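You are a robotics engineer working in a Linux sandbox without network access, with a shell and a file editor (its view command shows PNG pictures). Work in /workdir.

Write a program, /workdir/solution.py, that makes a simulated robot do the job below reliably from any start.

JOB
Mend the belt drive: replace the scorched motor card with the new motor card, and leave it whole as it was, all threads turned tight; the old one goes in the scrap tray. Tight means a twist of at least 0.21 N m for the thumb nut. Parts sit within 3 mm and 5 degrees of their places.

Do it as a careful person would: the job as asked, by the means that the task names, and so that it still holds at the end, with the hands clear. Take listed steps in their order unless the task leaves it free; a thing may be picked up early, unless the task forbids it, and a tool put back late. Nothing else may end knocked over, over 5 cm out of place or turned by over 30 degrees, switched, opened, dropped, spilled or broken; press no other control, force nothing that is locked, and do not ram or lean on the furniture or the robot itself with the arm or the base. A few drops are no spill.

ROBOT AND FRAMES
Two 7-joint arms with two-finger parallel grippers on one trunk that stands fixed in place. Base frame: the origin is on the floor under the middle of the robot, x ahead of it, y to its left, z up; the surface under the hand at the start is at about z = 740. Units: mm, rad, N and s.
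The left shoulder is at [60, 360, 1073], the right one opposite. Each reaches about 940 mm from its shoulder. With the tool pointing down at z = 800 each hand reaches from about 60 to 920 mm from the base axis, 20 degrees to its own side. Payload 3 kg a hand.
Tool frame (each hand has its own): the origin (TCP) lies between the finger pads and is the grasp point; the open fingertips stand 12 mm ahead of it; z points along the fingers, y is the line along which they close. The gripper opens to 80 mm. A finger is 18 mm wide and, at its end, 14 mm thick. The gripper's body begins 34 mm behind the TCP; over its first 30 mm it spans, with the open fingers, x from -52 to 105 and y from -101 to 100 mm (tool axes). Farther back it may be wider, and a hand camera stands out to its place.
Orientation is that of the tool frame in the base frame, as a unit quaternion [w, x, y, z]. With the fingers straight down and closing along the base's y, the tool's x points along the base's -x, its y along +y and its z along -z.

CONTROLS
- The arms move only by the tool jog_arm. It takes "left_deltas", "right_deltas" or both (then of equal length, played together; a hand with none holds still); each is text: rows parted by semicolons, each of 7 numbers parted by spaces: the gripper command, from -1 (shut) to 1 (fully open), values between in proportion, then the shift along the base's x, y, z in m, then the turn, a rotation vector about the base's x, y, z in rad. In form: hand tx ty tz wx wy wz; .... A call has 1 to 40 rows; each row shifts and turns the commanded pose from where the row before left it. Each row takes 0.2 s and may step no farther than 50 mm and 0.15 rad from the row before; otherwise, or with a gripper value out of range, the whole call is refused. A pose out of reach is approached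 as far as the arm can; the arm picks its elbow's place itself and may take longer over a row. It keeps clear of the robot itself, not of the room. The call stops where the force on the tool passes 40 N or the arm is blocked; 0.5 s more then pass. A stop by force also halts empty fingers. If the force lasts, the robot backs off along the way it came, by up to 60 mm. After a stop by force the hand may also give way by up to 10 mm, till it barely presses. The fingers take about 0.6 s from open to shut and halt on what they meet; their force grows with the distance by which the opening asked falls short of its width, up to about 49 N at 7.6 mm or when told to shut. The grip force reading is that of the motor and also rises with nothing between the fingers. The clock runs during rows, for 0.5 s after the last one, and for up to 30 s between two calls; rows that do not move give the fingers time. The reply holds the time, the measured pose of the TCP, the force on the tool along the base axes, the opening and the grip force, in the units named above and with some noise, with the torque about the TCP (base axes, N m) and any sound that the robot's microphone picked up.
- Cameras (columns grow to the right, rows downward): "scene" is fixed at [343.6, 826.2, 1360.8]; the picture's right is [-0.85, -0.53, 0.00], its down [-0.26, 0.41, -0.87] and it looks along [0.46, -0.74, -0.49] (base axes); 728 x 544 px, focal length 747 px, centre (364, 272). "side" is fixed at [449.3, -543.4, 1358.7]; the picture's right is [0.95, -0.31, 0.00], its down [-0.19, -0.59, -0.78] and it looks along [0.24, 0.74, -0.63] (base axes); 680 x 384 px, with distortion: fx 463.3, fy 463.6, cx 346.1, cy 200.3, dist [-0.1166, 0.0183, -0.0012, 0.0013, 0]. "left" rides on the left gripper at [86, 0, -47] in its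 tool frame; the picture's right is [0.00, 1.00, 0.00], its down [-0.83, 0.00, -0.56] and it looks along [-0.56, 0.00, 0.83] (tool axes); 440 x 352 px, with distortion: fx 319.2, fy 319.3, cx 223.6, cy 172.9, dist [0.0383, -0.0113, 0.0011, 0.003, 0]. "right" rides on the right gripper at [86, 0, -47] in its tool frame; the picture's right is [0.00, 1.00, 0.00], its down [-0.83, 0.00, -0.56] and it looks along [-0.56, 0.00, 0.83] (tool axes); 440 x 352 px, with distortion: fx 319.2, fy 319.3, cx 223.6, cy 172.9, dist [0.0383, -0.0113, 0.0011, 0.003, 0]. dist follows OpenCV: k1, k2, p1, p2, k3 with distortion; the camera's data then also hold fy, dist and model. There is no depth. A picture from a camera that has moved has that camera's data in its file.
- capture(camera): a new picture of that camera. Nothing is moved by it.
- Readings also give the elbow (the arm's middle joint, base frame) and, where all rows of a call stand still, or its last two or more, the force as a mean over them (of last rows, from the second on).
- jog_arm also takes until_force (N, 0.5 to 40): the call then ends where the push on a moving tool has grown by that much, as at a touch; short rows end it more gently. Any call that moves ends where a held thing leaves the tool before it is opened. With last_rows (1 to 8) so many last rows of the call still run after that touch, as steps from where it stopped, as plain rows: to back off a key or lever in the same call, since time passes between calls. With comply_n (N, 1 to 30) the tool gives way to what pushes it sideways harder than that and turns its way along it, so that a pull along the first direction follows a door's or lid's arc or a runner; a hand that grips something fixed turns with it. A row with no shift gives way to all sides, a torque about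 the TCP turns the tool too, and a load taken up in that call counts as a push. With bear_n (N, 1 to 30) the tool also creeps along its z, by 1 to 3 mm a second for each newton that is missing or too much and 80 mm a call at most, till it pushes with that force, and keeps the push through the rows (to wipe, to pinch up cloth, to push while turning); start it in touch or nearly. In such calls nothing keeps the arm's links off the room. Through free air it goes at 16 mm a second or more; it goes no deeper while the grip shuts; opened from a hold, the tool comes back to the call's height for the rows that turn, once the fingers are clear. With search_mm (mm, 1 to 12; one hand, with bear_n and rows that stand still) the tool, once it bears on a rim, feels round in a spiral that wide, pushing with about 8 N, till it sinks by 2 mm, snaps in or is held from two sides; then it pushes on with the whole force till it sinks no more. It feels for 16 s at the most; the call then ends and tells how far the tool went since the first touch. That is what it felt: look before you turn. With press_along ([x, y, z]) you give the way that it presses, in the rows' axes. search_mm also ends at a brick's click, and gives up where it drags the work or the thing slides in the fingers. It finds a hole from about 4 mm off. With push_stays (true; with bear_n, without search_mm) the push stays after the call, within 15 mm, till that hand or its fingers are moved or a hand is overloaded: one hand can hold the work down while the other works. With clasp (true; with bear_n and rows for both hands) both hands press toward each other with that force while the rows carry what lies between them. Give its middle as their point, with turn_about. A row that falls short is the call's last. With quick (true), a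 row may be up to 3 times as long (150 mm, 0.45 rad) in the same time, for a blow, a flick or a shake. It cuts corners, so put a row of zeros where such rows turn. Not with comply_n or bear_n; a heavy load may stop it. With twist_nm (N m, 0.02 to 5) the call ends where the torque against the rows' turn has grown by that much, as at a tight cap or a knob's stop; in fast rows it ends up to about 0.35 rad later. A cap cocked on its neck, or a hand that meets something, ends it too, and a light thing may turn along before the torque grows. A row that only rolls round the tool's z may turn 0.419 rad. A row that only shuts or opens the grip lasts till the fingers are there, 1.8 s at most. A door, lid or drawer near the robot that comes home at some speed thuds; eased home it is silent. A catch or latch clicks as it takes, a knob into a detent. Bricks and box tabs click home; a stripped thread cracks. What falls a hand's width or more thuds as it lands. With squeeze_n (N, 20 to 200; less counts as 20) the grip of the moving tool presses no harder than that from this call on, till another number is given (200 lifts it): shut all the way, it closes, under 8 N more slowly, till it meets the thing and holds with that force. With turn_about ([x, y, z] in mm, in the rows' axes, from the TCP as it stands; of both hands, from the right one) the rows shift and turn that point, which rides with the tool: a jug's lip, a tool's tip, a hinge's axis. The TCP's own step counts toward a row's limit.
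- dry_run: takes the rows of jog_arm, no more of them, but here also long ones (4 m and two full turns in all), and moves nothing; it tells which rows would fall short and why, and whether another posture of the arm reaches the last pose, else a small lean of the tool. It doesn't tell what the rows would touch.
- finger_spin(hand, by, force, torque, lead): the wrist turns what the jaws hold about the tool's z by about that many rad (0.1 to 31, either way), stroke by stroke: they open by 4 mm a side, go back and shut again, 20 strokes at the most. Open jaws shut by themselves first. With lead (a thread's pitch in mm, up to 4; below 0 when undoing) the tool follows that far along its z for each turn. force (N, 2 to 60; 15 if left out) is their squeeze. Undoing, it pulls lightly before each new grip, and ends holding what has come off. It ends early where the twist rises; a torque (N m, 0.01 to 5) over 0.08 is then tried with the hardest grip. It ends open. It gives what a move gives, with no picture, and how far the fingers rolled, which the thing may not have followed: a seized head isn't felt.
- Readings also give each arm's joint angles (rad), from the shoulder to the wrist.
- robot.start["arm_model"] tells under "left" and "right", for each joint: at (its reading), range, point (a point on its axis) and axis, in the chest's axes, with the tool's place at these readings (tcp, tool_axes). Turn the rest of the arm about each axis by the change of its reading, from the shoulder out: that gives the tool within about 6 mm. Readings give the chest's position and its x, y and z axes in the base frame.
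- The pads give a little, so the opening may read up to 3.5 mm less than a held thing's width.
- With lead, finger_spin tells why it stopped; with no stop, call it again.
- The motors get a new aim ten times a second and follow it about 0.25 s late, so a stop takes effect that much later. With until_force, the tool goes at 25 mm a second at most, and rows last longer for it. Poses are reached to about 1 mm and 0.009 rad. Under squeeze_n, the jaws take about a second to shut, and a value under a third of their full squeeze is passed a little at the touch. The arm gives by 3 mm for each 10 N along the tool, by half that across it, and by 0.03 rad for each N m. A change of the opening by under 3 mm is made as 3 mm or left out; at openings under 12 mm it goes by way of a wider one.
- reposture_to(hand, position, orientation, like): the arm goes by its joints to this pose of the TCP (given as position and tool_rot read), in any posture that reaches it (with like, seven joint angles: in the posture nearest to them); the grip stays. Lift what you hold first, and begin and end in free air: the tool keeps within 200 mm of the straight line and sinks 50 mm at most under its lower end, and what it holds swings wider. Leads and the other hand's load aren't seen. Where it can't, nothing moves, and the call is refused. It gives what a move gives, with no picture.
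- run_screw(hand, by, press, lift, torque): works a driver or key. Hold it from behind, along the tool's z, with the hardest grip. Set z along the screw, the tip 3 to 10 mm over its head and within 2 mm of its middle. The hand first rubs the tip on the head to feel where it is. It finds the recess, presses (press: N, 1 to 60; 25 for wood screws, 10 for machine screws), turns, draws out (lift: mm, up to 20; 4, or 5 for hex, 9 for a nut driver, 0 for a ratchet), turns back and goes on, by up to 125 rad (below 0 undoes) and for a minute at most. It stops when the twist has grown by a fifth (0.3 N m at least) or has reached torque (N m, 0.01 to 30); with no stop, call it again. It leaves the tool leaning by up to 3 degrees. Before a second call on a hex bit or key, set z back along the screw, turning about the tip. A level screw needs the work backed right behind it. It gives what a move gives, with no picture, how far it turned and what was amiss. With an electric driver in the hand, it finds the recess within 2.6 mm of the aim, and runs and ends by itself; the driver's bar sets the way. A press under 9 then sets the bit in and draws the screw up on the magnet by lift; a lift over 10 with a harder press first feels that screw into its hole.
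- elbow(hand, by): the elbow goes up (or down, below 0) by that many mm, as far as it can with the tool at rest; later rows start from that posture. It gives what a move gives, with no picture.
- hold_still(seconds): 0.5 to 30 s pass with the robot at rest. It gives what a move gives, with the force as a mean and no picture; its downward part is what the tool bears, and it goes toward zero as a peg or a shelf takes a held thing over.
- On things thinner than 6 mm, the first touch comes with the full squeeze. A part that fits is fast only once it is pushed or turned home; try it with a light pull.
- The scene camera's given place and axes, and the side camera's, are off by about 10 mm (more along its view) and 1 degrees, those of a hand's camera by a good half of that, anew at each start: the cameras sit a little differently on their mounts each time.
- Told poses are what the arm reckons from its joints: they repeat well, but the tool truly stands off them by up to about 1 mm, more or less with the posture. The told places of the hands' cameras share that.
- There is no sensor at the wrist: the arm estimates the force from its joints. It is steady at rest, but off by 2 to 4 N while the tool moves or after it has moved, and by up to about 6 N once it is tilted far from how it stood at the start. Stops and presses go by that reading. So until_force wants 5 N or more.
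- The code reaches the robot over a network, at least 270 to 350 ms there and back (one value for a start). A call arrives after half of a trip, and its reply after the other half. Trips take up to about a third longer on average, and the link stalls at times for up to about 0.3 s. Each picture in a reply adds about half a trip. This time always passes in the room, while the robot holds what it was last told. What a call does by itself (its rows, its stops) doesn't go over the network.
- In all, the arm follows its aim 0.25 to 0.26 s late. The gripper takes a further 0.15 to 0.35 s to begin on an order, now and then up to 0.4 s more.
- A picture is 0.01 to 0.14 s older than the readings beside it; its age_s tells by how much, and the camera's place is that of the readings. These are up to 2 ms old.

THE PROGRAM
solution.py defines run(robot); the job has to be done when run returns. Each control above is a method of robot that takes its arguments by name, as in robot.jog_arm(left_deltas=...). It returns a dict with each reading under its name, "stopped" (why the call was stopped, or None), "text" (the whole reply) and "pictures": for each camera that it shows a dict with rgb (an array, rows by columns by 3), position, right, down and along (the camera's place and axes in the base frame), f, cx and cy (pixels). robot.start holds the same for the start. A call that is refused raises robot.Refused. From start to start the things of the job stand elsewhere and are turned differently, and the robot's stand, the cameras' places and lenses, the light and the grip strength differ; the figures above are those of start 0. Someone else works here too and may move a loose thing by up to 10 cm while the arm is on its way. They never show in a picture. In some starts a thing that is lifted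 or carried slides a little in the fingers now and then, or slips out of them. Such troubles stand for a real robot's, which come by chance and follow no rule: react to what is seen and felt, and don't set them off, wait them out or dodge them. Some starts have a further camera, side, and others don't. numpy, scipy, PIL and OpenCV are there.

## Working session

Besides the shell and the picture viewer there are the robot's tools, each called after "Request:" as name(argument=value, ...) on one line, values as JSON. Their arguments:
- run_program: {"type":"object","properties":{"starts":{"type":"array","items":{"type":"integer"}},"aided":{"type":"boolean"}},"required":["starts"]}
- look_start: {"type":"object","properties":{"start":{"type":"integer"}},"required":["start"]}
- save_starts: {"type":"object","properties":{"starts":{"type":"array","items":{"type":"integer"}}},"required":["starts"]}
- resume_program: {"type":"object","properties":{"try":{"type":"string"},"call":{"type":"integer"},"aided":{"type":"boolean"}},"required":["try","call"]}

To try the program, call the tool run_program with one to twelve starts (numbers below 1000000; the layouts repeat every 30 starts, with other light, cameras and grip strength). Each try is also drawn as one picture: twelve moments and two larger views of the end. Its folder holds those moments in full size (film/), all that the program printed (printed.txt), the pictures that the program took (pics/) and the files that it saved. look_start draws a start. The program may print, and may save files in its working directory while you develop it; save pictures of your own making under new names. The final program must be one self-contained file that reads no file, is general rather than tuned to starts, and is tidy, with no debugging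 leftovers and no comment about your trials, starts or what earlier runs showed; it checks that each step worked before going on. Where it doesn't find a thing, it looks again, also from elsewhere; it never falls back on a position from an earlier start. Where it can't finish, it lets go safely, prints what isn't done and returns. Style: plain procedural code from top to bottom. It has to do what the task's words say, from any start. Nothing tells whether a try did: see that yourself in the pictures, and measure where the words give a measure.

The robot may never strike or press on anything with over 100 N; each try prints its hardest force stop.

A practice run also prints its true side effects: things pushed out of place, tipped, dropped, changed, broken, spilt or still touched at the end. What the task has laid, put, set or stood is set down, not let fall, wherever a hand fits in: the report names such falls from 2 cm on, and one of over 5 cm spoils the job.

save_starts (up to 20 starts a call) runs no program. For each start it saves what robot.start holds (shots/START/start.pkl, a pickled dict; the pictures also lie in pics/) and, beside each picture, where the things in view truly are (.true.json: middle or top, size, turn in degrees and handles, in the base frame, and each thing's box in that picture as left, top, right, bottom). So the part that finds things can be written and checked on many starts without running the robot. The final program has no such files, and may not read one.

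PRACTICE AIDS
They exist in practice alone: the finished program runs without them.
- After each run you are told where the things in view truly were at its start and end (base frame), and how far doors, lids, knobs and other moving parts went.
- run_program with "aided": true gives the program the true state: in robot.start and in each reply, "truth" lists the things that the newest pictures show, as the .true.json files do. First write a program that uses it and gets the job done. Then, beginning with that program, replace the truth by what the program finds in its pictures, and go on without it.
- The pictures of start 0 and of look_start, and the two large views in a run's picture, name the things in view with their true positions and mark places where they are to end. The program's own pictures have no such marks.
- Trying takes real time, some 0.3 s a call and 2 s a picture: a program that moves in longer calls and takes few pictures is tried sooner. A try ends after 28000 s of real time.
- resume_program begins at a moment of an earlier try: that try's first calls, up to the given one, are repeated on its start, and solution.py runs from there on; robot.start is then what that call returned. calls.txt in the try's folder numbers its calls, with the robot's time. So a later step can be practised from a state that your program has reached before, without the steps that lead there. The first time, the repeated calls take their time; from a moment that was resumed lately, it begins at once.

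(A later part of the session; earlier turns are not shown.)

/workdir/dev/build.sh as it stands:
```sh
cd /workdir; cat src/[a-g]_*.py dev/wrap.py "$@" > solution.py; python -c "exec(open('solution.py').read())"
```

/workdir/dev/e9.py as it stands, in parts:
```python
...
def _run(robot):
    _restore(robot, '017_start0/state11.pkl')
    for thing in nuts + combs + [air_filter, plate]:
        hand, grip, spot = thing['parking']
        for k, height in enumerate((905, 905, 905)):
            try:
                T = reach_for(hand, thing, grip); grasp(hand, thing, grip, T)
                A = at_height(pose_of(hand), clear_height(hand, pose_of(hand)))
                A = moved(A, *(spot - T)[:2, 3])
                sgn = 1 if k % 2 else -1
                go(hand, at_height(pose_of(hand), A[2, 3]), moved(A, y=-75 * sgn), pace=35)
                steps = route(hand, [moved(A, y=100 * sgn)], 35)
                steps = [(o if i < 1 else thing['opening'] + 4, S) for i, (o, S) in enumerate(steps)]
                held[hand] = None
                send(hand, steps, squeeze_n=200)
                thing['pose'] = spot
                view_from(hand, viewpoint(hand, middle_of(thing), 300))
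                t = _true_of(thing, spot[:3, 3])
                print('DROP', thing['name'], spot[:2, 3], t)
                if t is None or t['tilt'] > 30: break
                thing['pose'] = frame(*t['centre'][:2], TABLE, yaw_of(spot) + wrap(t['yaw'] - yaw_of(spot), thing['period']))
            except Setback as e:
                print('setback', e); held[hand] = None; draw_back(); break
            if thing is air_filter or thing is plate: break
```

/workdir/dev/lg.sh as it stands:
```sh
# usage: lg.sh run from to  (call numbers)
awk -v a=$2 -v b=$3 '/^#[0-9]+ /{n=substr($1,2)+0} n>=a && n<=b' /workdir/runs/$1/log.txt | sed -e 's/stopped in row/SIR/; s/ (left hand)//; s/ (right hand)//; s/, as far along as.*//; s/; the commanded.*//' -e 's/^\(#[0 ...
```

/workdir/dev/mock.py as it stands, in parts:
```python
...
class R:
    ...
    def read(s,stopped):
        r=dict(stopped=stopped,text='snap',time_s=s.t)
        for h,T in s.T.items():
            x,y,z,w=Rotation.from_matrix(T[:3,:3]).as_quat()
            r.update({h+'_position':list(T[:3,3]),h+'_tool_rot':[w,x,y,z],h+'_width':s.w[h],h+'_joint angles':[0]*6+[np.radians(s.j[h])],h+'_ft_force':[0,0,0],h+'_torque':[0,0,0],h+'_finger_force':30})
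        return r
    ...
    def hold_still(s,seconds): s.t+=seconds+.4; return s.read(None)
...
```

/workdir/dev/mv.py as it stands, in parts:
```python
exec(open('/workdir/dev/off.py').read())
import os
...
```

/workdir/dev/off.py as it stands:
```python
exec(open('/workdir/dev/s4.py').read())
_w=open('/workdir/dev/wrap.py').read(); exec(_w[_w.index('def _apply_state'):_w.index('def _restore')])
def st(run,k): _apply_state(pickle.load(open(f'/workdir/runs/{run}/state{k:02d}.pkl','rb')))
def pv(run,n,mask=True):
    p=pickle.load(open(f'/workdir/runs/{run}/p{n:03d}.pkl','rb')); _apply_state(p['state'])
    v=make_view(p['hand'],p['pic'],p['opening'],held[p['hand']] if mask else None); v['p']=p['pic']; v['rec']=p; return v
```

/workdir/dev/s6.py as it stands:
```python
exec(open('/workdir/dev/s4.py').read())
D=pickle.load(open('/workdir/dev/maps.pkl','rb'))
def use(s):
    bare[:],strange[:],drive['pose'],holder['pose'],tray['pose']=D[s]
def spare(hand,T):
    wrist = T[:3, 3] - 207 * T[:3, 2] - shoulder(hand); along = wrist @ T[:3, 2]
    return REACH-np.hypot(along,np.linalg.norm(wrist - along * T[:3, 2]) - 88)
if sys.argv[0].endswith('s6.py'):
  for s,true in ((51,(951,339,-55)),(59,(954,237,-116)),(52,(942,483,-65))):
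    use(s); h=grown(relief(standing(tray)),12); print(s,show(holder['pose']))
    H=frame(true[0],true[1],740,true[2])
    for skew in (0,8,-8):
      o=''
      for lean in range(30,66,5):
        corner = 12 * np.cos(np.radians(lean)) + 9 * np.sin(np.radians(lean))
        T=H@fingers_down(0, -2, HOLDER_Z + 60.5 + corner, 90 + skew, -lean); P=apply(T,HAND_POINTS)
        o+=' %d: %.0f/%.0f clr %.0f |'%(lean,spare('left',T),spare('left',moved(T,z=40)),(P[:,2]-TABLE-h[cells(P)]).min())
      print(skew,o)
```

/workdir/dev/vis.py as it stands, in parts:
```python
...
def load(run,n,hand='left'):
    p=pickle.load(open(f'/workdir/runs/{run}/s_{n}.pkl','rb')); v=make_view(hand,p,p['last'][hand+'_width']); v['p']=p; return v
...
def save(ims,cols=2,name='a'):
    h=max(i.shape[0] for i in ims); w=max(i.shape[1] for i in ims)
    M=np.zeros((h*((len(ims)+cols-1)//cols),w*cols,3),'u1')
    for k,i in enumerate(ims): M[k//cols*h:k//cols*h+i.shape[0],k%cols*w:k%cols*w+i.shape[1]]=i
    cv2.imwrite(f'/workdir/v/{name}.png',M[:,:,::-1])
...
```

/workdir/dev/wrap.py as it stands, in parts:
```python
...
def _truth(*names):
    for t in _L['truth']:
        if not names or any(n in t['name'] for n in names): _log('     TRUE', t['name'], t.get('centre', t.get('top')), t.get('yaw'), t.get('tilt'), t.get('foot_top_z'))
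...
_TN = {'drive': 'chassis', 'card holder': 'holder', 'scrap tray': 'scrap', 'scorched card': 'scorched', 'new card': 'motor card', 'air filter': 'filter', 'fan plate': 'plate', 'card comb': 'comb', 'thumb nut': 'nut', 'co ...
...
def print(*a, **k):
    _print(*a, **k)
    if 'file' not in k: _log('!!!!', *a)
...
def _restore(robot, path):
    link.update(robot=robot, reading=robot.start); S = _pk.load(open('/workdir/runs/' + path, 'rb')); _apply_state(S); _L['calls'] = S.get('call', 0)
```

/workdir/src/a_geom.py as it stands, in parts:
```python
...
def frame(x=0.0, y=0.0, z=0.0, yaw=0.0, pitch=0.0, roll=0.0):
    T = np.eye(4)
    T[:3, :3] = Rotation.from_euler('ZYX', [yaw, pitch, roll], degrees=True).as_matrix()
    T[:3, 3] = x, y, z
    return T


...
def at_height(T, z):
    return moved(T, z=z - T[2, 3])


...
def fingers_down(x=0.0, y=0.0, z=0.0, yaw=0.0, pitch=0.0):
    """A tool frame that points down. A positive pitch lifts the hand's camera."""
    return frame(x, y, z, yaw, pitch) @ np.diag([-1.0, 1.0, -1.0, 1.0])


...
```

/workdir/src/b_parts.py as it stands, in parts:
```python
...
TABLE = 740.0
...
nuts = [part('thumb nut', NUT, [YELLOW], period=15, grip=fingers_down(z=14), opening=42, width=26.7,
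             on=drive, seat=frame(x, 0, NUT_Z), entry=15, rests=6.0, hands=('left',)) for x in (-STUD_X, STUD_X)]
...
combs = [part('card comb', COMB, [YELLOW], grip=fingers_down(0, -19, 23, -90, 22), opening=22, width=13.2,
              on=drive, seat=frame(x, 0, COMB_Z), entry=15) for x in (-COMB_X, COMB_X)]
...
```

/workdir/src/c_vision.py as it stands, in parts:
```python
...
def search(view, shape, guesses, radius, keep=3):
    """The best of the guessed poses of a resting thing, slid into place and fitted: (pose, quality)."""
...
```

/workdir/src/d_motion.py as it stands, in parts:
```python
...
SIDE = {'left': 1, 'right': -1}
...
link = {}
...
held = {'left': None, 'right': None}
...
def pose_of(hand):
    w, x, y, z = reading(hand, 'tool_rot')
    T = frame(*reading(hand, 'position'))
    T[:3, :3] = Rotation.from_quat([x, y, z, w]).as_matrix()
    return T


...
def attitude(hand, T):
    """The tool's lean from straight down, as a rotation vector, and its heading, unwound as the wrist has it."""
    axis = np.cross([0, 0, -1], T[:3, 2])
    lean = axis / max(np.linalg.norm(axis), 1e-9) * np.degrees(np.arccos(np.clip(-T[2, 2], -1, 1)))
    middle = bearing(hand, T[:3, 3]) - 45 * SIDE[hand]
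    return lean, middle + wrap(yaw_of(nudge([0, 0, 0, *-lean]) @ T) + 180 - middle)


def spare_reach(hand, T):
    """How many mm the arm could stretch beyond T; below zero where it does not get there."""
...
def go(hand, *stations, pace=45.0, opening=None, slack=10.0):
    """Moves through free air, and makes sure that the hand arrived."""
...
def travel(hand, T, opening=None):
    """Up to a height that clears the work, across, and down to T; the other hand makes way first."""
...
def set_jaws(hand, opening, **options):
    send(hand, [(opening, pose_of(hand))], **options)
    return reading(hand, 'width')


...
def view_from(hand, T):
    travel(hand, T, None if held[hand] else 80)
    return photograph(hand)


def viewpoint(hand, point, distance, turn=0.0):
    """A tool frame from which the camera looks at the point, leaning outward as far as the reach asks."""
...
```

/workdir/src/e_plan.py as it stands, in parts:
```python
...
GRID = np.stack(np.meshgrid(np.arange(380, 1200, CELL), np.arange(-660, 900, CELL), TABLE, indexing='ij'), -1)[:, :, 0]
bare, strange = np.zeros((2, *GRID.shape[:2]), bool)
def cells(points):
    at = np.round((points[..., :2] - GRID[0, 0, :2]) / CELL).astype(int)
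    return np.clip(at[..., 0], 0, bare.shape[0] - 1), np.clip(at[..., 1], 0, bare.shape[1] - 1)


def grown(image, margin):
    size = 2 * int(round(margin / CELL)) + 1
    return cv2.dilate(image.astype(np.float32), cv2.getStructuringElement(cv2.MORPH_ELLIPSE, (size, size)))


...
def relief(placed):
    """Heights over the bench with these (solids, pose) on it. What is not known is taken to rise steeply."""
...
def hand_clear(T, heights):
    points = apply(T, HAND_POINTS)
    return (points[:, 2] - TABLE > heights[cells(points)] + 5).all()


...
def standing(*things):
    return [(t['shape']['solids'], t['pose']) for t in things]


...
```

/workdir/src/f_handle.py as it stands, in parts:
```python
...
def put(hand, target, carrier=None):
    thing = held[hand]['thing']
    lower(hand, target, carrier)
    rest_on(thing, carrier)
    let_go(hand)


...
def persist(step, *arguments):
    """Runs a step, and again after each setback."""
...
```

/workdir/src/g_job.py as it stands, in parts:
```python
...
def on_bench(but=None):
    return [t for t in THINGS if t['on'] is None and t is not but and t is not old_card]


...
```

```bash
cd /workdir && for r in 34 35 0 52 32 37; do echo $r; grep -E 'feel<fit_new_card|feel<sink<lower.*snap' runs/017_start$r/log.txt | sed -e 's/<[a-z_<]*//' -e 's/ e [^F]*F/ F/' -e 's/ j-\?[0-9]* -\?[0-9]* -\?[0-9]* / j/' -e 's/stopped in row/SIR/; s/(left hand)//; s/, as far along as[^,]*,//' | cut -d' ' -f1,3- | cut -c1-200 | tail -4; done; sh dev/lg.sh 017_start34 213 226 170; grep -E 'TRUE motor' runs/017_start34/log.txt | tail -4
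```

```text
34
#241 l feel [626.7, 41.0, 845.3] y-90 l0 F 0 4 2 Tz -0.07 w 0.0 26.8 j-59 ['SIR 14 : FORCE, as far along as t']
#243 l feel [626.6, 39.8, 845.3] y-90 l0 F 1 2 1 Tz -0.02 w 0.0 27.0 j-59 ['SIR 10 : FORCE, as far along as t']
#247 l feel [627.1, 39.6, 845.1] y-90 l0 F 2 0 1 Tz 0.04 w 0.0 27.0 j-58 ['SIR 15 : FORCE, as far along as t']
#249 l feel [626.9, 39.6, 840.3] y-90 l0 F -2 2 3 Tz -0.07 w 0.0 26.3 j-58 ['heard: snap', 'SIR 13 : FORCE, as far along as t']
35
#234 l feel [625.3, 39.7, 844.5] y-88 l1 F 0 0 2 Tz 0.08 w 0.0 33.9 j-56 ['SIR 16 : FORCE, as far along as t']
#236 l feel [624.6, 39.4, 839.9] y-88 l0 F 0 1 -1 Tz -0.07 w 0.0 34.0 j-56 ['heard: snap', 'SIR 13 : FORCE, as far along as t']
0
#228 l feel [632.1, 100.1, 839.6] y-90 l0 F -3 1 -1 Tz 0.12 w 0.0 34.3 j-53 ['heard: snap', 'SIR 18 : FORCE, as far along as t']
52
#287 l feel [681.4, 180.6, 839.2] y-91 l0 F -2 3 2 Tz -0.19 w 0.0 29.9 j-67 ['heard: snap', 'SIR 18 : FORCE, as far along as t']
32
#262 l feel [624.6, 39.8, 839.5] y-91 l0 F -1 0 -1 Tz 0.08 w 0.0 27.6 j-52 ['heard: snap', 'SIR 17 : FORCE, as far along as t']
37
#229 l feel [633.2, 18.7, 839.2] y-90 l0 F 1 -0 1 Tz -0.04 w 0.0 27.8 j-47 ['heard: snap', 'SIR 19 : FORCE, as far along as t']
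#213 l go [746.4, 504.5, 972.6] y-92 l10 e -0.5 -0.3 0.2|0.0 -0.0 0.1 F -1 1 -0 Tz 0.07 w 9.4 33.9 j-101 
#214 PIC 41 left measure_grasp<pick<fetch
   grasp new card [ 0.57  0.    0.42 -0.    0.79  0.  ] ['0.78', '0.67', '0.97', '0.84'] (746.3 506.3 905.3|-91.8 1.0 -0.2)
     TRUE motor card [746.0, 506.0, 941.0] -92.0 0 [905.0, 977.0]
     TRUE scorched motor card [890.0, -138.0, 747.0] -95.0 86 [740.0, 755.0]
#215 l go [626.7, 39.5, 972.1] y-90 l9 e -0.1 -0.1 -0.2|-0.3 0.0 -0.3 F 1 2 -1 Tz -0.07 w 9.4 34.0 j-56 
#216 PIC 42 left measure_grasp<lower<put
   grasp new card [ 0.44  0.    0.51 -0.    0.61  0.  ] ['0.78', '0.67', '0.97', '0.84'] (626.7 39.5 904.7|-90.3 -0.5 -0.0)
     TRUE motor card [627.0, 40.0, 941.0] -90.0 1 [903.0, 978.0]
     TRUE scorched motor card [890.0, -138.0, 747.0] -95.0 86 [740.0, 755.0]
#217 l go [627.2, 39.9, 903.8] y-90 l9 e 0.4 0.2 -0.6|-0.1 -0.1 0.1 F -1 1 0 Tz -0.14 w 9.4 34.1 j-55 
#218 l feel [626.8, 39.4, 842.2] y-90 l9 e -0.4 -0.5 18.5|0.0 0.0 -0.1 F 0 2 1 Tz 0.02 w 9.4 33.9 j-54 
#219 l feel [626.8, 39.1, 828.2] y-90 l9 e -0.4 -0.8 4.5|0.1 -0.1 -0.1 F 0 1 1 Tz -0.15 w 9.4 34.1 j-54 ['SIR 12: FORCE
#220 l set_jaws [626.8, 39.1, 828.2] y-90 l9 e 0.0 0.0 0.0|-0.0 0.0 -0.1 F 1 1 1 Tz -0.05 w 19.5 0.1 j-54 
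#221 l go [627.1, 40.3, 868.2] y-90 l9 e 0.3 1.2 0.0|0.0 -0.0 0.1 F 1 0 -1 Tz -0.13 w 19.5 0.1 j-55 
#222 l go [626.8, 39.4, 859.2] y-90 l0 e -0.0 -0.8 -0.2|0.2 0.0 0.5 F 1 1 0 Tz 0.0 w 0.0 26.3 j-61 
#223 l feel<fit_new_card [627.2, 39.1, 846.1] y-90 l0 e 0.4 -0.3 22.7|-0.2 -0.2 -0.0 F 0 1 0 Tz -0.06 w 0.0 26.4 j-61 ['SIR 14: FORCE
#224 l go<fit_new_card [626.3, 40.9, 849.0] y-90 l0 e -0.5 0.7 -0.4|0.1 0.2 -0.1 F 1 1 -0 Tz 0.04 w 0.0 26.7 j-61 
#225 l feel<fit_new_card [627.3, 40.7, 845.6] y-90 l0 e 1.0 -0.2 22.2|-0.1 0.1 0.1 F 2 1 1 Tz 0.01 w 0.0 25.7 j-61 ['SIR 11: FORCE
#226 l go<fit_new_card [626.3, 40.5, 848.7] y-90 l0 e -0.5 0.3 -0.7|0.1 0.2 -0.1 F 2 0 -0 Tz 0.02 w 0.0 26.5 j-61 
!!!! Trying again: the new card does not go home.
     TRUE motor card [746.0, 506.0, 941.0] -92.0 0 [905.0, 977.0]
     TRUE motor card [627.0, 40.0, 941.0] -90.0 1 [903.0, 978.0]
     TRUE motor card [627.0, 40.0, 791.0] -90.0 0 [755.0, 827.0]
```

```bash
cd /workdir && for f in runs/01[67]_start*/log.txt; do awk -v f=$f '/STEP 12/{on=1} /STEP 13/{on=0} on && /feel<sink<lower/ && /FORCE/ {print f, $5,$6,$7,$8,$9,$10,$11,$12,$13}  on && /TRUE motor card/{t=$0} on && /feel<fit_new/ && !d {print "     ", $7, t; d=1}' $f | cut -c1-150; done; for f in runs/017_start*/log.txt; do awk -v f=$f '/STEP/{s=$4" "$5" "$6} /feel<sink<lower/ && /FORCE/ && s ~ /^refit/ {printf "%s:%s ", substr(s,7,9), $13} END{print ""}' $f | sed 's/|[-0-9.]*//g' ; done
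python - <<'E'
exec(open('/workdir/dev/off.py').read())
ims=[]
import re
for run in ('017_start0','017_start34','017_start52'):
    L=open(f'/workdir/runs/{run}/log.txt').read(); i=L.index('STEP 12'); n=int(re.search(r'PIC (\d+)',L[i:]).group(1))
    p=pickle.load(open(f'/workdir/runs/{run}/p{n:03d}.pkl','rb')); ims.append(cv2.resize(p['pic']['rgb'][60:280,110:330],None,fx=2,fy=2,interpolation=cv2.INTER_CUBIC))
save(ims,3)
E
```

```text
      839.3]      TRUE motor card [672.0, 20.0, 942.0] -91.0 1 [905.0, 979.0]
runs/017_start0/log.txt [632.3, 101.5, 828.0] y-89 l10 e 0.8 0.5 4.4|-0.0
      839.6]      TRUE motor card [631.0, 101.0, 941.0] -90.0 1 [904.0, 978.0]
runs/017_start32/log.txt [623.2, 39.3, 827.5] y-91 l9 e 0.2 -0.0 4.7|-0.0
runs/017_start32/log.txt [623.2, 39.3, 827.5] y-91 l9 e 0.0 0.0 4.7|-0.0
runs/017_start32/log.txt [623.8, 39.9, 890.1] y-91 l11 e 0.3 0.2 66.9|-0.1
runs/017_start32/log.txt [623.8, 39.8, 889.9] y-91 l11 e 0.0 -0.1 66.7|0.2
runs/017_start32/log.txt [623.3, 38.3, 868.8] y-91 l10 e -0.2 0.2 45.8|0.2
runs/017_start32/log.txt [623.1, 38.4, 826.6] y-91 l10 e -0.2 0.1 3.6|0.0
      839.5]      TRUE motor card [624.0, 40.0, 873.0] -91.0 0 [837.0, 910.0]
runs/017_start34/log.txt [626.8, 39.1, 828.2] y-90 l9 e -0.4 -0.8 4.5|0.1
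      846.1]      TRUE motor card [627.0, 40.0, 941.0] -90.0 1 [903.0, 978.0]
runs/017_start35/log.txt [624.7, 38.4, 870.0] y-88 l10 e 0.3 -0.3 46.2|0.0
runs/017_start35/log.txt [625.0, 38.8, 828.6] y-89 l9 e 0.3 0.4 4.8|-0.3
runs/017_start35/log.txt [625.3, 39.2, 890.2] y-88 l12 e 0.3 0.3 64.9|0.7
runs/017_start35/log.txt [625.0, 39.0, 890.2] y-88 l12 e -0.3 -0.2 64.9|-0.3
runs/017_start35/log.txt [625.3, 37.4, 888.5] y-88 l12 e 0.6 -1.4 63.1|0.0
runs/017_start35/log.txt [624.8, 37.7, 828.8] y-89 l11 e -0.5 0.3 3.4|-0.2
      844.5]      TRUE motor card [624.0, 42.0, 874.0] -89.0 2 [836.0, 912.0]
runs/017_start37/log.txt [633.5, 19.6, 827.5] y-90 l10 e 0.5 -0.2 4.3|-0.0
      839.2]      TRUE motor card [633.0, 19.0, 941.0] -90.0 1 [905.0, 978.0]
runs/017_start52/log.txt [680.4, 180.0, 890.3] y-90 l8 e 0.0 0.1 68.2|-0.6
runs/017_start52/log.txt [679.8, 179.5, 890.5] y-91 l8 e -0.6 -0.5 68.4|0.3
runs/017_start52/log.txt [680.4, 179.9, 890.6] y-90 l8 e 0.3 0.3 67.8|-0.5
runs/017_start52/log.txt [680.6, 180.0, 890.8] y-90 l8 e 0.2 0.1 68.0|0.2
runs/017_start52/log.txt [680.4, 178.1, 890.3] y-90 l8 e 0.4 0.0 67.5|-0.5
runs/017_start52/log.txt [680.4, 178.3, 890.5] y-91 l8 e 0.0 0.2 67.7|0.1
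runs/017_start52/log.txt [680.2, 180.5, 828.2] y-91 l9 e 0.5 -0.7 5.4|0.0
runs/017_start52/log.txt [680.0, 180.4, 828.2] y-90 l9 e -0.2 -0.1 5.4|0.1
runs/017_start52/log.txt [681.3, 180.3, 890.9] y-91 l9 e 0.2 0.5 68.1|-0.3
runs/017_start52/log.txt [681.2, 180.6, 890.7] y-91 l9 e -0.1 0.3 67.9|-0.1
runs/017_start52/log.txt [678.7, 179.9, 890.6] y-91 l8 e 0.2 0.3 67.8|-0.1
runs/017_start52/log.txt [678.8, 180.3, 890.5] y-91 l8 e 0.1 0.4 67.7|-0.0
runs/017_start52/log.txt [681.4, 179.1, 890.7] y-91 l8 e 0.2 0.2 67.9|-0.2
runs/017_start52/log.txt [681.1, 179.4, 890.5] y-91 l8 e -0.3 0.3 67.7|-0.1
      839.2]      TRUE motor card [680.0, 177.0, 872.0] -90.0 1 [834.0, 909.0]
fan plate:4.1 air filte:2.2 cover t=7:2.3 nut thumb:6.1 nut thumb:6.1 nut thumb:0.9 nut thumb:5.9 nut thumb:5.9 nut thumb:6.2 nut thumb:6.2 nut thumb:1.4 
fan plate:2.9 air filte:2.4 cover t=8:15.8 nut thumb:6.1 nut thumb:6.1 nut thumb:5.4 nut thumb:5.5 nut thumb:5.7 nut thumb:5.4 nut thumb:6.8 nut thumb:6.8 nut thumb:6.2 nut thumb:6.2 nut thumb:4.7 nut thumb:0.9 


card comb:2.0 fan plate:3.0 air filte:2.5 nut thumb:5.9 nut thumb:5.9 nut thumb:6.1 nut thumb:6.1 nut thumb:1.7 

card comb:6.7 card comb:6.1 card comb:7.2 card comb:7.0 fan plate:3.5 air filte:3.0 cover t=9:4.4 nut thumb:6.3 nut thumb:6.3 nut thumb:6.6 nut thumb:6.6 nut thumb:1.2 nut thumb:6.4 nut thumb:6.4 nut thumb:6.2 nut thumb:6.2 nut thumb:5.8 nut thumb:5.3 nut thumb:6.2 nut thumb:6.2 nut thumb:6.2 nut thumb:6.2 nut thumb:6.2 nut thumb:6.2 nut thumb:1.3 
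```

View /workdir/v/a.png

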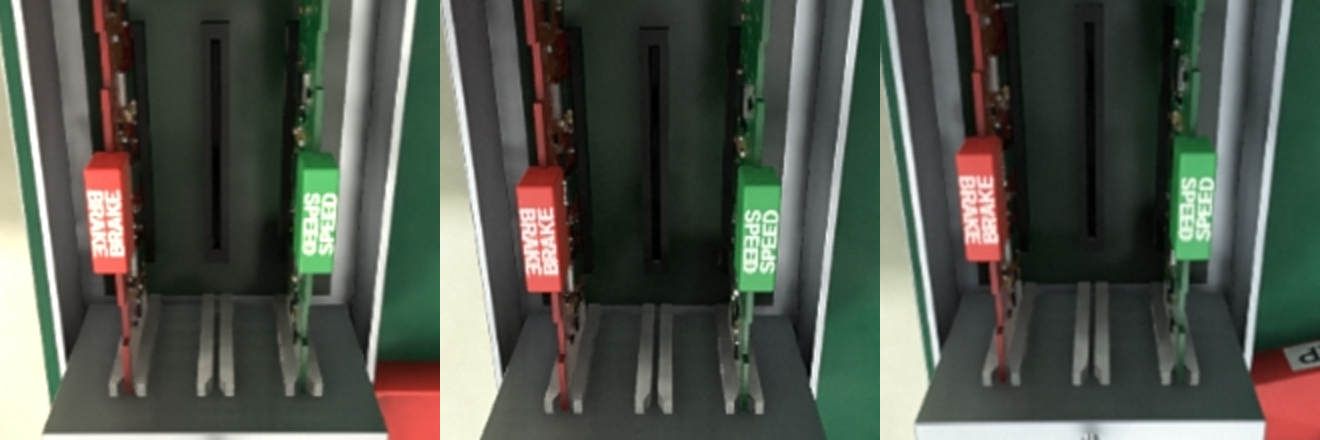

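```bash
cd /workdir && cat runs/017_start*/log.txt | grep 'seated' | sed 's/  */ /g' | sort | cut -c1-90; python - <<'E'
import pickle,glob,json,numpy as np
for s in range(30):
    f=sorted(glob.glob(f'/workdir/shots/{s}/pics/*scene*.true.json') or glob.glob(f'/workdir/shots/{s}/*scene*.true.json'))
    d=json.load(open(f[0])); d=d if isinstance(d,list) else d.get('things',d)
    c=[t for t in d if t['name']=='motor card']
    if c: print(s,c[0]['centre'][:2],c[0]['yaw'],int(np.hypot(c[0]['centre'][0]-60,c[0]['centre'][1]-360)),end=' | ')
E
cat dev/s7.py | head -40
```

```text
 seated air filter True [ 0.12 0.06 -0.34 -0.12 0.09 -0.05] 1.00
 seated air filter True [-0.15 0.03 -0.41 -0.12 -0.21 -0.13] 1.00
 seated air filter True [-0.21 -0.06 0.01 -0.05 0.5 -0.23] 0.99
 seated air filter True [-0.33 -0. -0.64 0.16 0.08 0.27] 1.00
 seated card comb True [ 0.02 0.16 -0.41 0.57 0.06 -0.32] 1.00
 seated card comb True [ 0.14 0.67 -1.07 0.47 0.01 -0.21] 1.00
 seated card comb True [ 0.16 -0.52 0.82 -0.2 -0.1 0.65] 0.97
 seated card comb True [ 0.39 0.06 -1.07 0.12 -0.02 0.2 ] 1.00
 seated card comb True [ 0.42 0.23 1.18 -0.68 0.01 -0.47] 1.00
 seated card comb True [-0.01 -0.3 -0.63 0.66 0.08 -0.21] 1.00
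 seated card comb True [-0.11 0.37 2.44 -0.77 0. 0.19] 0.99
 seated card comb True [-0.14 0.45 -1.27 0.02 -0.09 -0.13] 1.00
 seated card comb True [0.42 0.11 1.12 0.16 0.14 0.25] 1.00
 seated cover True [-0.27 -0.02 0.02 -0.02 0.18 0. ] 0.97
 seated cover True [-0.33 0.13 0.07 0.14 0.21 0.04] 0.98
 seated cover True [-0.34 0.13 0.08 0.12 0.21 0.04] 0.98
 seated cover True [-0.76 0.09 0.49 0.14 0.38 0.06] 0.97
 seated fan plate True [-0.34 0.04 0.65 0.17 0.04 0.11] 0.99
 seated fan plate True [-0.41 0.09 0.95 0.07 0.05 0.32] 0.99
 seated fan plate True [-0.53 0.07 1.2 -0.06 0.03 0.19] 0.99
 seated fan plate True [-0.54 0.07 1.16 0.1 0.17 -0.03] 0.95
 seated new card False [-2.49 -0.63 2.93 -0.92 0.93 0.04] 0.80
 seated new card True [ 0.05 0.7 -0.85 0.47 0.4 -0.18] 0.77
 seated new card True [ 0.48 -1.04 1.29 -1.28 -1.36 0.04] 0.87
 seated new card True [ 0.56 -0.1 -1.07 0.06 -0.47 0.05] 0.82
 seated new card True [ 1.51 0.11 -1.84 -0. -0.47 -0.01] 0.74
 seated new card True [-1.23 -0.53 1.69 -0.77 -0.13 0.06] 0.82
 seated thumb nut True [ 0.25 -0.4 -0.53 0.14 -0.35 -0.06] 0.88
 seated thumb nut True [ 0.58 0.56 -1.05 -0.08 -0.04 0.04] 0.84
 seated thumb nut True [ 0.81 -0.78 -1.12 0.01 -0.35 -0.13] 0.84
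#232 PIC 43 left inspect<check_seated<fit_new_card
#232 PIC 43 left inspect<check_seated<fit_new_card
#239 PIC 44 left inspect<check_seated<fit_new_card
#253 PIC 43 left inspect<check_seated<fit_new_card
#253 PIC 48 left inspect<check_seated<refit
#253 PIC 48 right inspect<check_seated<refit
#266 PIC 48 left inspect<check_seated<fit_new_card
#272 PIC 53 left inspect<check_seated<refit
#273 PIC 48 left inspect<check_seated<refit
#276 PIC 53 left inspect<check_seated<refit
#288 PIC 53 left inspect<check_seated<refit
#291 PIC 51 left inspect<check_seated<fit_new_card
#297 PIC 58 left inspect<check_seated<refit
#307 PIC 58 left inspect<check_seated<refit
#308 PIC 62 left inspect<check_seated<refit
#313 PIC 56 right inspect<check_seated<refit
#316 PIC 63 left inspect<check_seated<refit
#329 PIC 63 left inspect<check_seated<refit
#330 PIC 67 right inspect<check_seated<refit
#335 PIC 68 left inspect<check_seated<refit
#346 PIC 63 left inspect<check_seated<refit
#349 PIC 68 right inspect<check_seated<refit
#353 PIC 72 left inspect<check_seated<refit
#367 PIC 68 left inspect<check_seated<refit
#373 PIC 73 left inspect<check_seated<refit
#382 PIC 74 left inspect<check_seated<refit_nut
#390 PIC 73 left inspect<check_seated<refit
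#409 PIC 78 left inspect<check_seated<refit
#467 PIC 85 left inspect<check_seated<refit_nut
#541 PIC 96 left inspect<check_seated<refit_nut
0 [836.0, 451.0] -102.0 781 | 1 [803.0, 373.0] -122.0 743 | 2 [889.0, 346.0] -103.0 829 | 3 [816.0, 361.0] -78.0 756 | 4 [746.0, 505.0] -92.0 701 | 5 [754.0, 369.0] -61.0 694 | 6 [772.0, 326.0] -69.0 712 | 7 [909.0, 216.0] -73.0 861 | 8 [906.0, 366.0] -90.0 846 | 9 [823.0, 434.0] -59.0 766 | 10 [834.0, 404.0] -67.0 775 | 11 [876.0, 275.0] -104.0 820 | 12 [740.0, 415.0] -75.0 682 | 13 [774.0, 396.0] -82.0 714 | 14 [918.0, 298.0] -115.0 860 | 15 [874.0, 354.0] -86.0 814 | 16 [802.0, 367.0] -67.0 742 | 17 [817.0, 366.0] -57.0 757 | 18 [800.0, 481.0] -98.0 749 | 19 [730.0, 357.0] -82.0 670 | 20 [746.0, 358.0] -57.0 686 | 21 [951.0, 339.0] -55.0 891 | 22 [942.0, 483.0] -65.0 890 | 23 [857.0, 280.0] -93.0 801 | 24 [912.0, 406.0] -122.0 853 | 25 [829.0, 305.0] -73.0 770 | 26 [913.0, 255.0] -110.0 859 | 27 [722.0, 501.0] -53.0 676 | 28 [749.0, 441.0] -84.0 693 | 29 [954.0, 237.0] -116.0 902 | exec(open('/workdir/dev/s6.py').read())
ims=[]
for s in D:
    use(s); ims.append(plan_all(s)); sys.stdout.flush()
save(ims,3)
```

```bash
cd /workdir && python - <<'E'
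exec(open('/workdir/dev/off.py').read())
st('017_start0',11); G=GRID[bare]; print(G.min(0),G.max(0))
for y in range(-600,0,60): r=GRID[:,cells(np.array([0,y,0.]))[1]][bare[:,cells(np.array([0,y,0.]))[1]]]; print(y, r[:,0].min() if len(r) else None, r[:,0].max() if len(r) else None)
E
cat > dev/e10.py <<'E'

def _drop(hand, thing, grip, T):
    persist(pick, hand, thing, grip)
    travel(hand, at_height(T, 1000)); go(hand, T, pace=20, slack=30)
    held[hand] = None; set_jaws(hand, 60, squeeze_n=200)
    link['robot'].hold_still(seconds=1.0)
    go(hand, at_height(pose_of(hand), 1000), slack=30)
    for turn in (0, 80):
        view_from(hand, viewpoint(hand, [*T[:2, 3], 750], 300, turn * SIDE[hand]))
    _truth(_TN[thing['name']])
    thing['pose'] = frame(*T[:2, 3], TABLE)

def _run(robot):
    _restore(robot, '017_start0/state11.pkl')
    _drop('right', combs[1], combs[1]['parking'][1], frame(720, -420, 870, 90, 0, 80) @ fingers_down(pitch=10))
    _drop('left', nuts[0], nuts[0]['parking'][1], fingers_down(770, 250, 820, 0, 88))
    _drop('left', nuts[1], nuts[1]['parking'][1] @ frame(pitch=24), fingers_down(780, 90, 890, -20, 108))
    for k in range(6):
        r = link['robot'].hold_still(seconds=0.5)
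    for k in range(4):
        r = link['robot'].hold_still(seconds=2)
E
sh dev/build.sh dev/e10.py; python - <<'E'
exec(open('/workdir/dev/off.py').read())
print(fingers_down(pitch=-24).round(2)); print((fingers_down()@frame(pitch=24)).round(2))
for h,T in (('right',frame(720, -420, 870, 90, 0, 80) @ fingers_down(pitch=10)),('left',fingers_down(770, 250, 820, 0, 88)),('left',fingers_down(780, 90, 890, -20, 108))): print(T[:3,2].round(2),spare_reach(h,T),attitude(h,T))
E
```

```text
[ 544. -488.  740.] [1192.  708.  740.]
-600 None None
-540 None None
-480 548.0 808.0
-420 544.0 808.0
-360 544.0 1176.0
-300 544.0 1172.0
-240 548.0 1176.0
-180 544.0 1184.0
-120 548.0 1188.0
-60 548.0 1188.0
[[-0.91  0.    0.41  0.  ]
 [ 0.    1.    0.    0.  ]
 [-0.41  0.   -0.91  0.  ]
 [ 0.    0.    0.    1.  ]]
[[-0.91  0.   -0.41  0.  ]
 [ 0.    1.    0.    0.  ]
 [ 0.41  0.   -0.91  0.  ]
 [ 0.    0.    0.    1.  ]]
[-0.97 -0.17 -0.17] -137.42179452887626 (array([-14.13,  78.9 ,   0.  ]), np.float64(98.39729825295466))
[-1.    0.   -0.03] -223.85296221900762 (array([ 0., 88.,  0.]), np.float64(2.1316282072803006e-14))
[-0.89  0.33  0.31] -287.12976983748 (array([ 36.94, 101.49,   0.  ]), np.float64(-20.00000000000003))
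```

```bash
cd /workdir && sed -i 's/frame(720, -420, 870, 90, 0, 80)/frame(720, -420, 865, 90, 0, -80)/; s/fingers_down(770, 250, 820, 0, 88)/fingers_down(790, 260, 830, 175, 85)/; s/frame(pitch=24), fingers_down(780, 90, 890, -20, 108)/frame(pitch=-20), fingers_down(800, 60, 930, 160, 105)/' dev/e10.py && sh dev/build.sh dev/e10.py; python - <<'E'
exec(open('/workdir/dev/off.py').read())
st('017_start0',11)
H=grown(relief(standing(*on_bench())),10)
for h,T in (('right',frame(720, -420, 865, 90, 0, -80) @ fingers_down(pitch=10)),('left',fingers_down(790, 260, 830, 175, 85)),('left',fingers_down(800, 60, 930, 160, 105))): print(T[:3,2].round(2),spare_reach(h,T),attitude(h,T),hand_clear(T,H))
E
```

```text
[ 0.97 -0.17 -0.17] 228.4788477511363 (array([-14.13, -78.9 ,  -0.  ]), np.float64(81.60270174704532)) False
[ 0.99 -0.09 -0.09] 152.74838464271647 (array([ -7.41, -84.68,  -0.  ]), np.float64(-185.0)) False
[ 0.91 -0.33  0.26] 121.49623769591506 (array([-35.91, -98.67,  -0.  ]), np.float64(-200.0)) False
```

```bash
cd /workdir && python - <<'E'
s=open('dev/e10.py').read()
a=s.index("    _drop('left', nuts[0]"); b=s.index("    for k in range(6)")
s=s[:a]+"""    _drop('right', nuts[0], frame(yaw=30) @ nuts[0]['grip'], fingers_down(720, -330, 835, 183, 85))
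    persist(pick, 'left', nuts[1], nuts[1]['parking'][1]); put('left', frame(600, -110, TABLE, 180))
    nuts[1]['pose'] = frame(600, -110, TABLE, 25)
    _drop('right', nuts[1], fingers_down(z=16, pitch=-20), fingers_down(730, -230, 890, 190, 100))
"""+s[b:]
s=s.replace('frame(720, -420, 865','frame(720, -420, 872')
open('dev/e10.py','w').write(s)
exec(open('/workdir/dev/off.py').read())
st('017_start0',11)
H=grown(relief(standing(drive,cover,tray,combs[0])),10)
for h,T in (('right',frame(720, -420, 872, 90, 0, -80) @ fingers_down(pitch=10)),('right',fingers_down(720, -330, 835, 183, 85)),('right',fingers_down(730, -230, 890, 190, 100))): print(T[:3,2].round(2),spare_reach(h,T),attitude(h,T),hand_clear(T,H))
E
sh dev/build.sh dev/e10.py
```

```text
[ 0.97 -0.17 -0.17] 229.8866588288097 (array([-14.13, -78.9 ,  -0.  ]), np.float64(81.60270174704532)) False
[ 0.99  0.05 -0.09] 227.3026357953654 (array([  4.45, -84.88,   0.  ]), np.float64(182.99999999999997)) True
[0.97 0.17 0.17] 226.12459018095421 (array([ 17.36, -98.48,   0.  ]), np.float64(189.99999999999997)) True
```

Request:
resume_program(try="017_start0", call=188, aided=true)

```text
start 0: the program crashed; ended at 505 s after 11 calls; force stops 0; side effects: dr comb is still touched; picture: runs/019_start0/film.png
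truly, at the start (base frame, mm): drive chassis middle [739.0, 178.0, 810.0], turned -71.0 degrees; drive cover middle [739.0, 178.0, 842.0], turned -71.0 degrees; motor card middle [836.0, 451.0, 781.0], turned -102.0 degrees; thumb nut middle [714.0, 251.0, 878.0], turned -71.0 degrees; thumb nut middle [764.0, 106.0, 878.0], turned -71.0 degrees; scrap top [757.0, -99.0, 744.0], turned -90.0 degrees; scrap tray middle [757.0, -99.0, 752.0], turned -90.0 degrees
truly, at the end (base frame, mm): drive chassis middle [632.0, 102.0, 810.0], turned -90.0 degrees; card comb middle [721.0, -424.0, 996.0], turned 140.0 degrees; fan plate middle [620.0, 540.0, 750.0], turned -90.0 degrees; air filter middle [764.0, 589.0, 747.0], turned -45.0 degrees; drive cover middle [632.0, 324.0, 794.0], turned -90.0 degrees; speed card middle [662.0, 102.0, 791.0], turned -90.0 degrees; motor card middle [808.0, 450.0, 781.0], turned -102.0 degrees; brake card middle [602.0, 102.0, 791.0], turned -90.0 degrees; thumb nut middle [583.0, -108.0, 748.0], turned 44.0 degrees; thumb nut middle [778.0, 108.0, 748.0], turned -136.0 degrees; scorched motor card middle [632.0, 101.0, 791.0], turned -90.0 degrees; scrap top [757.0, -99.0, 744.0], turned -90.0 degrees; scrap tray middle [757.0, -99.0, 752.0], turned -90.0 degrees
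sim 505 real 37 calls 199 pics 2
Traceback (most recent call last):
  File "solution.py", line 1561, in run
    try: _run(_Robot(robot))
         ~~~~^^^^^^^^^^^^^^^
  File "solution.py", line 1587, in _run
    _drop('right', combs[1], combs[1]['parking'][1], frame(720, -420, 872, 90, 0, -80) @ fingers_down(pitch=10))
    ~~~~~^^^^^^^^^^^^^^^^^^^^^^^^^^^^^^^^^^^^^^^^^^^^^^^^^^^^^^^^^^^^^^^^^^^^^^^^^^^^^^^^^^^^^^^^^^^^^^^^^^^^^^^
  File "solution.py", line 1576, in _drop
    travel(hand, at_height(T, 1000)); go(hand, T, pace=20, slack=30)
    ~~~~~~^^^^^^^^^^^^^^^^^^^^^^^^^^
  File "solution.py", line 691, in travel
    return go(hand, *stations, T, pace=pace, opening=opening)
  File "solution.py", line 651, in go
    raise Setback(f'the {hand} arm fell short')
<run_path>.Setback: the right arm fell short
```

```bash
cd /workdir && tail -4 runs/019_start0/log.txt | head -1 >/dev/null; grep -E '^#19[7-9]' runs/019_start0/log.txt | cut -c1-260; cat > dev/e10.py <<'E'

def _drop(hand, thing, grip, T):
    persist(pick, hand, thing, grip)
    with suppress(Setback): travel(hand, at_height(T, 940))
    with suppress(Setback): go(hand, T, pace=20, slack=60)
    held[hand] = None; set_jaws(hand, 60, squeeze_n=200)
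    link['robot'].hold_still(seconds=1.0)
    with suppress(Setback): go(hand, at_height(pose_of(hand), 960), slack=60)
    for turn in (0, 80):
        with suppress(Setback): view_from(hand, viewpoint(hand, [*T[:2, 3], 750], 300, turn * SIDE[hand]))
    _truth(_TN[thing['name']])
    thing['pose'] = frame(*T[:2, 3], TABLE)

def _run(robot):
    _restore(robot, '017_start0/state11.pkl')
    _drop('right', combs[1], combs[1]['parking'][1], frame(790, -420, 850, -90, 0, 62) @ fingers_down(pitch=22))
    _drop('right', nuts[0], fingers_down(z=17, yaw=180, pitch=35), fingers_down(770, -330, 820, 3, -52))
    persist(pick, 'left', nuts[1], nuts[1]['parking'][1]); put('left', frame(600, -110, TABLE, 180))
    nuts[1]['pose'] = frame(600, -110, TABLE, 0)
    _drop('right', nuts[1], fingers_down(z=17, yaw=180, pitch=36), fingers_down(840, -250, 860, 8, -78))
    for k in range(6):
        r = link['robot'].hold_still(seconds=0.5)
    for k in range(4):
        r = link['robot'].hold_still(seconds=2)
E
sh dev/build.sh dev/e10.py; python - <<'E'
exec(open('/workdir/dev/off.py').read())
st('017_start0',11)
H=grown(relief(standing(drive,cover,tray,combs[0])),10)
for h,T in (('right',frame(790, -420, 850, -90, 0, 62) @ fingers_down(pitch=22)),('right',fingers_down(770, -330, 820, 3, -52)),('right',fingers_down(840, -250, 860, 8, -78)),('right',nuts[0]['pose']@fingers_down(z=17, yaw=180, pitch=35))): print(T[:3,2].round(2),spare_reach(h,T),attitude(h,T),hand_clear(T,H))
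E
```

```text
#197 PIC 2 right measure_grasp<pick
#198 504/35 r go<travel [712.9, -414.4, 1000.9] y72 l75 e -7.1 5.6 0.9|10.4 3.1 -1.7 F -2 -3 -2 Tz 0.27 w 13.0 49.0 j79 99 -86 -151 ['right hand out of reach, approached as far as the arm can: row 30 (row 30: joint 2, 5 at its end (1 is at the shoulder); short
#199 505/37 r go<travel [706.1, -409.6, 1001.6] y72 l75 e 0.3 -0.8 -0.2|-0.1 0.0 -0.1 F -2 -3 -3 Tz 0.28 w 13.0 49.0 j80 97 -86 -152 
[ 0.82  0.37 -0.44] 165.770064285221 (array([ 26.71, -58.38,   0.  ]), np.float64(-76.67658822334332)) False
[ 0.79  0.04 -0.62] 177.56115809723144 (array([  2.72, -51.93,   0.  ]), np.float64(3.0)) True
[ 0.97  0.14 -0.21] 98.66060874989273 (array([ 10.86, -77.24,   0.  ]), np.float64(8.000000000000007)) True
[ 0.57 -0.   -0.82] 266.2377225182185 (array([ -0.14, -35.  ,  -0.  ]), np.float64(179.7699532908096)) True
```

```bash
cd /workdir && sed -i 's/frame(790, -420, 850, -90, 0, 62)/frame(790, -400, 845, -90, 0, 62)/; s/fingers_down(770, -330, 820, 3, -52)/fingers_down(760, -310, 820, 3, -52)/; s/fingers_down(840, -250, 860, 8, -78)/fingers_down(840, -240, 865, 8, -78)/' dev/e10.py; sh dev/build.sh dev/e10.py
```

```text
(no output)
```

Request:
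resume_program(try="017_start0", call=188, aided=true)

```text
start 0: the program ran to its end; ended at 719 s after 99 calls; force stops 0; side effects: none; picture: runs/020_start0/film.png
truly, at the start (base frame, mm): drive chassis middle [739.0, 178.0, 810.0], turned -71.0 degrees; drive cover middle [739.0, 178.0, 842.0], turned -71.0 degrees; motor card middle [836.0, 451.0, 781.0], turned -102.0 degrees; thumb nut middle [714.0, 251.0, 878.0], turned -71.0 degrees; thumb nut middle [764.0, 106.0, 878.0], turned -71.0 degrees; scrap top [757.0, -99.0, 744.0], turned -90.0 degrees; scrap tray middle [757.0, -99.0, 752.0], turned -90.0 degrees
truly, at the end (base frame, mm): drive chassis middle [632.0, 102.0, 810.0], turned -90.0 degrees; card comb middle [608.0, -204.0, 749.0], turned -90.0 degrees; card comb middle [847.0, -388.0, 749.0], turned -146.0 degrees; fan plate middle [620.0, 540.0, 750.0], turned -90.0 degrees; air filter middle [764.0, 589.0, 747.0], turned -45.0 degrees; drive cover middle [632.0, 324.0, 794.0], turned -90.0 degrees; speed card middle [662.0, 102.0, 791.0], turned -90.0 degrees; motor card middle [808.0, 450.0, 781.0], turned -102.0 degrees; brake card middle [602.0, 102.0, 791.0], turned -90.0 degrees; thumb nut middle [741.0, -311.0, 748.0], turned -27.0 degrees; thumb nut middle [643.0, -237.0, 748.0], turned 160.0 degrees; scorched motor card middle [632.0, 101.0, 791.0], turned -90.0 degrees; scrap top [757.0, -99.0, 744.0], turned -90.0 degrees; scrap tray middle [757.0, -99.0, 752.0], turned -90.0 degrees
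Trying again: the fingers missed the thumb nut.
sim 718 real 275 calls 287 pics 18
```

```bash
cd /workdir && grep -E 'PIC|TRUE|!!!!|reach|ft|^#2(7[89]|8)' runs/020_start0/log.txt | cut -c1-170 | tail -42; python - <<'E'
exec(open('/workdir/dev/off.py').read())
ims=[]
for n in (3,4,10,11,17,18):
    p=pickle.load(open(f'/workdir/runs/020_start0/p{n:03d}.pkl','rb')); ims.append(p['pic']['rgb'])
save(ims,3)
E
```

```text
#238 PIC 11 right 
     TRUE thumb nut [741.0, -311.0, 748.0] -27.0 180 [740.0, 757.0]
     TRUE thumb nut [778.0, 108.0, 748.0] -136.0 0 [740.0, 757.0]
#241 PIC 12 left inspect<reach_for<pick
     TRUE thumb nut [741.0, -311.0, 748.0] -27.0 180 [740.0, 757.0]
     TRUE thumb nut [778.0, 108.0, 748.0] -136.0 0 [740.0, 757.0]
#242 616/152 l go<reach_for<pick [778.2, 109.4, 813.8] y-187 l0 e 0.1 0.7 -0.2|0.1 -0.3 -0.1 F -2 1 -4 Tz 0.11 w 42.1 0.0 j9 59 16 -160 
#243 617/153 l go<settle<reach_for [777.5, 107.9, 775.4] y-187 l0 e -0.6 -0.8 -0.6|-0.2 0.1 -0.0 F -0 2 -2 Tz 0.2 w 42.1 0.1 j9 63 15 -160 
#244 619/155 l go<settle<reach_for [778.7, 108.7, 777.0] y-187 l0 e 0.6 -0.0 1.0|-0.2 0.1 -0.0 F -1 1 -4 Tz 0.03 w 42.1 0.0 j9 63 16 -160 
#245 623/158 l feel<sink<reach_for [778.6, 108.9, 753.2] y-187 l0 e -0.1 0.2 -0.8|0.0 -0.0 -0.0 F -0 1 -4 Tz 0.23 w 42.1 0.1 j10 66 15 -160 
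#249 PIC 13 left measure_grasp<pick
     TRUE thumb nut [741.0, -311.0, 748.0] -27.0 180 [740.0, 757.0]
     TRUE thumb nut [778.0, 109.0, 924.0] -136.0 0 [916.0, 933.0]
#251 PIC 14 left measure_grasp<lower<put
     TRUE thumb nut [741.0, -311.0, 748.0] -27.0 180 [740.0, 757.0]
     TRUE thumb nut [602.0, -111.0, 924.0] -130.0 0 [915.0, 932.0]
#258 PIC 15 right inspect<reach_for<pick
     TRUE thumb nut [741.0, -311.0, 748.0] -27.0 180 [740.0, 757.0]
     TRUE thumb nut [602.0, -111.0, 748.0] -130.0 0 [740.0, 757.0]
#259 659/199 r go<reach_for<pick [602.8, -109.7, 816.3] y180 l36 e -0.6 0.6 -0.7|0.0 -0.2 -0.0 F -1 -1 0 Tz 0.03 w 42.1 0.0 j45 34 -25 -43 
#260 660/201 r go<settle<reach_for [603.6, -110.6, 778.9] y180 l36 e 0.2 -0.3 -0.1|-0.3 0.3 0.0 F -0 -1 0 Tz 0.02 w 42.1 0.2 j40 38 -20 -36 
#261 664/204 r feel<sink<reach_for [603.6, -110.9, 758.0] y180 l36 e 0.0 -0.3 1.0|0.0 -0.0 -0.1 F 0 -1 -1 Tz 0.1 w 42.1 0.1 j37 41 -16 -33 
#265 PIC 16 right measure_grasp<pick
     TRUE thumb nut [741.0, -311.0, 748.0] -27.0 180 [740.0, 757.0]
     TRUE thumb nut [602.0, -111.0, 917.0] -130.0 0 [909.0, 926.0]
#266 678/233 r go<travel [836.4, -235.8, 1002.4] y11 l76 e -3.6 4.2 62.4|-3.9 1.3 0.4 F -2 -2 -3 Tz -0.01 w 26.7 48.1 j-40 53 59 119 ['right hand out of reach, approached
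#268 681/239 r go [835.7, -233.4, 994.0] y10 l76 e -4.3 6.6 129.0|-2.7 1.8 -0.1 F -2 -2 -2 Tz 0.0 w 26.7 49.5 j-40 55 60 119 ['right hand out of reach, approached as far 
#272 690/249 r go [832.2, -226.4, 971.5] y9 l75 e 0.8 0.7 11.5|-0.6 0.6 -0.8 F -2 -3 -2 Tz 0.1 w 59.7 0.1 j-39 56 59 119 ['right hand out of reach, approached as far as t
#275 PIC 17 right 
#277 PIC 18 right 
     TRUE thumb nut [741.0, -311.0, 748.0] -27.0 180 [740.0, 757.0]
     TRUE thumb nut [643.0, -237.0, 748.0] 160.0 180 [740.0, 757.0]
#278 700/261 r  [806.6, -199.3, 959.6] y-71 l10 e -0.1 -0.9 -1.1|0.0 -0.1 -0.1 F -0 0 -2 Tz 0.08 w 79.9 0.0 j-22 57 53 97 
#279 702/262 r  [806.7, -199.4, 959.6] y-71 l10 e 0.0 -1.0 -1.1|0.0 -0.1 -0.1 F -0 0 -2 Tz 0.08 w 79.9 0.0 j-22 57 53 97 
#280 703/263 r  [806.6, -199.4, 959.6] y-71 l10 e -0.1 -1.0 -1.1|0.0 -0.1 -0.1 F -0 0 -2 Tz 0.09 w 79.9 0.1 j-22 57 53 97 
#281 704/264 r  [806.6, -199.3, 959.6] y-71 l10 e -0.1 -0.9 -1.1|0.0 -0.1 -0.1 F -0 0 -2 Tz 0.08 w 79.9 0.1 j-22 57 53 97 
#282 706/266 r  [806.7, -199.4, 959.6] y-71 l10 e 0.0 -1.0 -1.1|0.0 -0.1 -0.1 F -0 0 -2 Tz 0.09 w 79.9 0.0 j-22 57 53 97 
#283 707/267 r  [806.6, -199.3, 959.6] y-71 l10 e -0.1 -0.9 -1.1|0.0 -0.1 -0.1 F -1 0 -1 Tz 0.09 w 79.9 0.0 j-22 57 53 97 
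#284 710/269 r  [806.6, -199.4, 959.6] y-71 l10 e -0.1 -1.0 -1.1|0.0 -0.1 -0.1 F -0 0 -2 Tz 0.09 w 79.9 0.0 j-22 57 53 97 
#285 713/271 r  [806.6, -199.4, 959.6] y-71 l10 e -0.1 -1.0 -1.1|0.0 -0.1 -0.1 F -0 0 -2 Tz 0.1 w 79.9 0.1 j-22 57 53 97 
#286 716/273 r  [806.6, -199.3, 959.6] y-71 l10 e -0.1 -0.9 -1.1|0.0 -0.1 -0.1 F -1 0 -2 Tz 0.09 w 79.9 0.1 j-22 57 53 97 
#287 718/275 r  [806.6, -199.3, 959.6] y-71 l10 e -0.1 -0.9 -1.1|0.0 -0.1 -0.1 F -0 0 -1 Tz 0.09 w 79.9 0.1 j-22 57 53 97 
```

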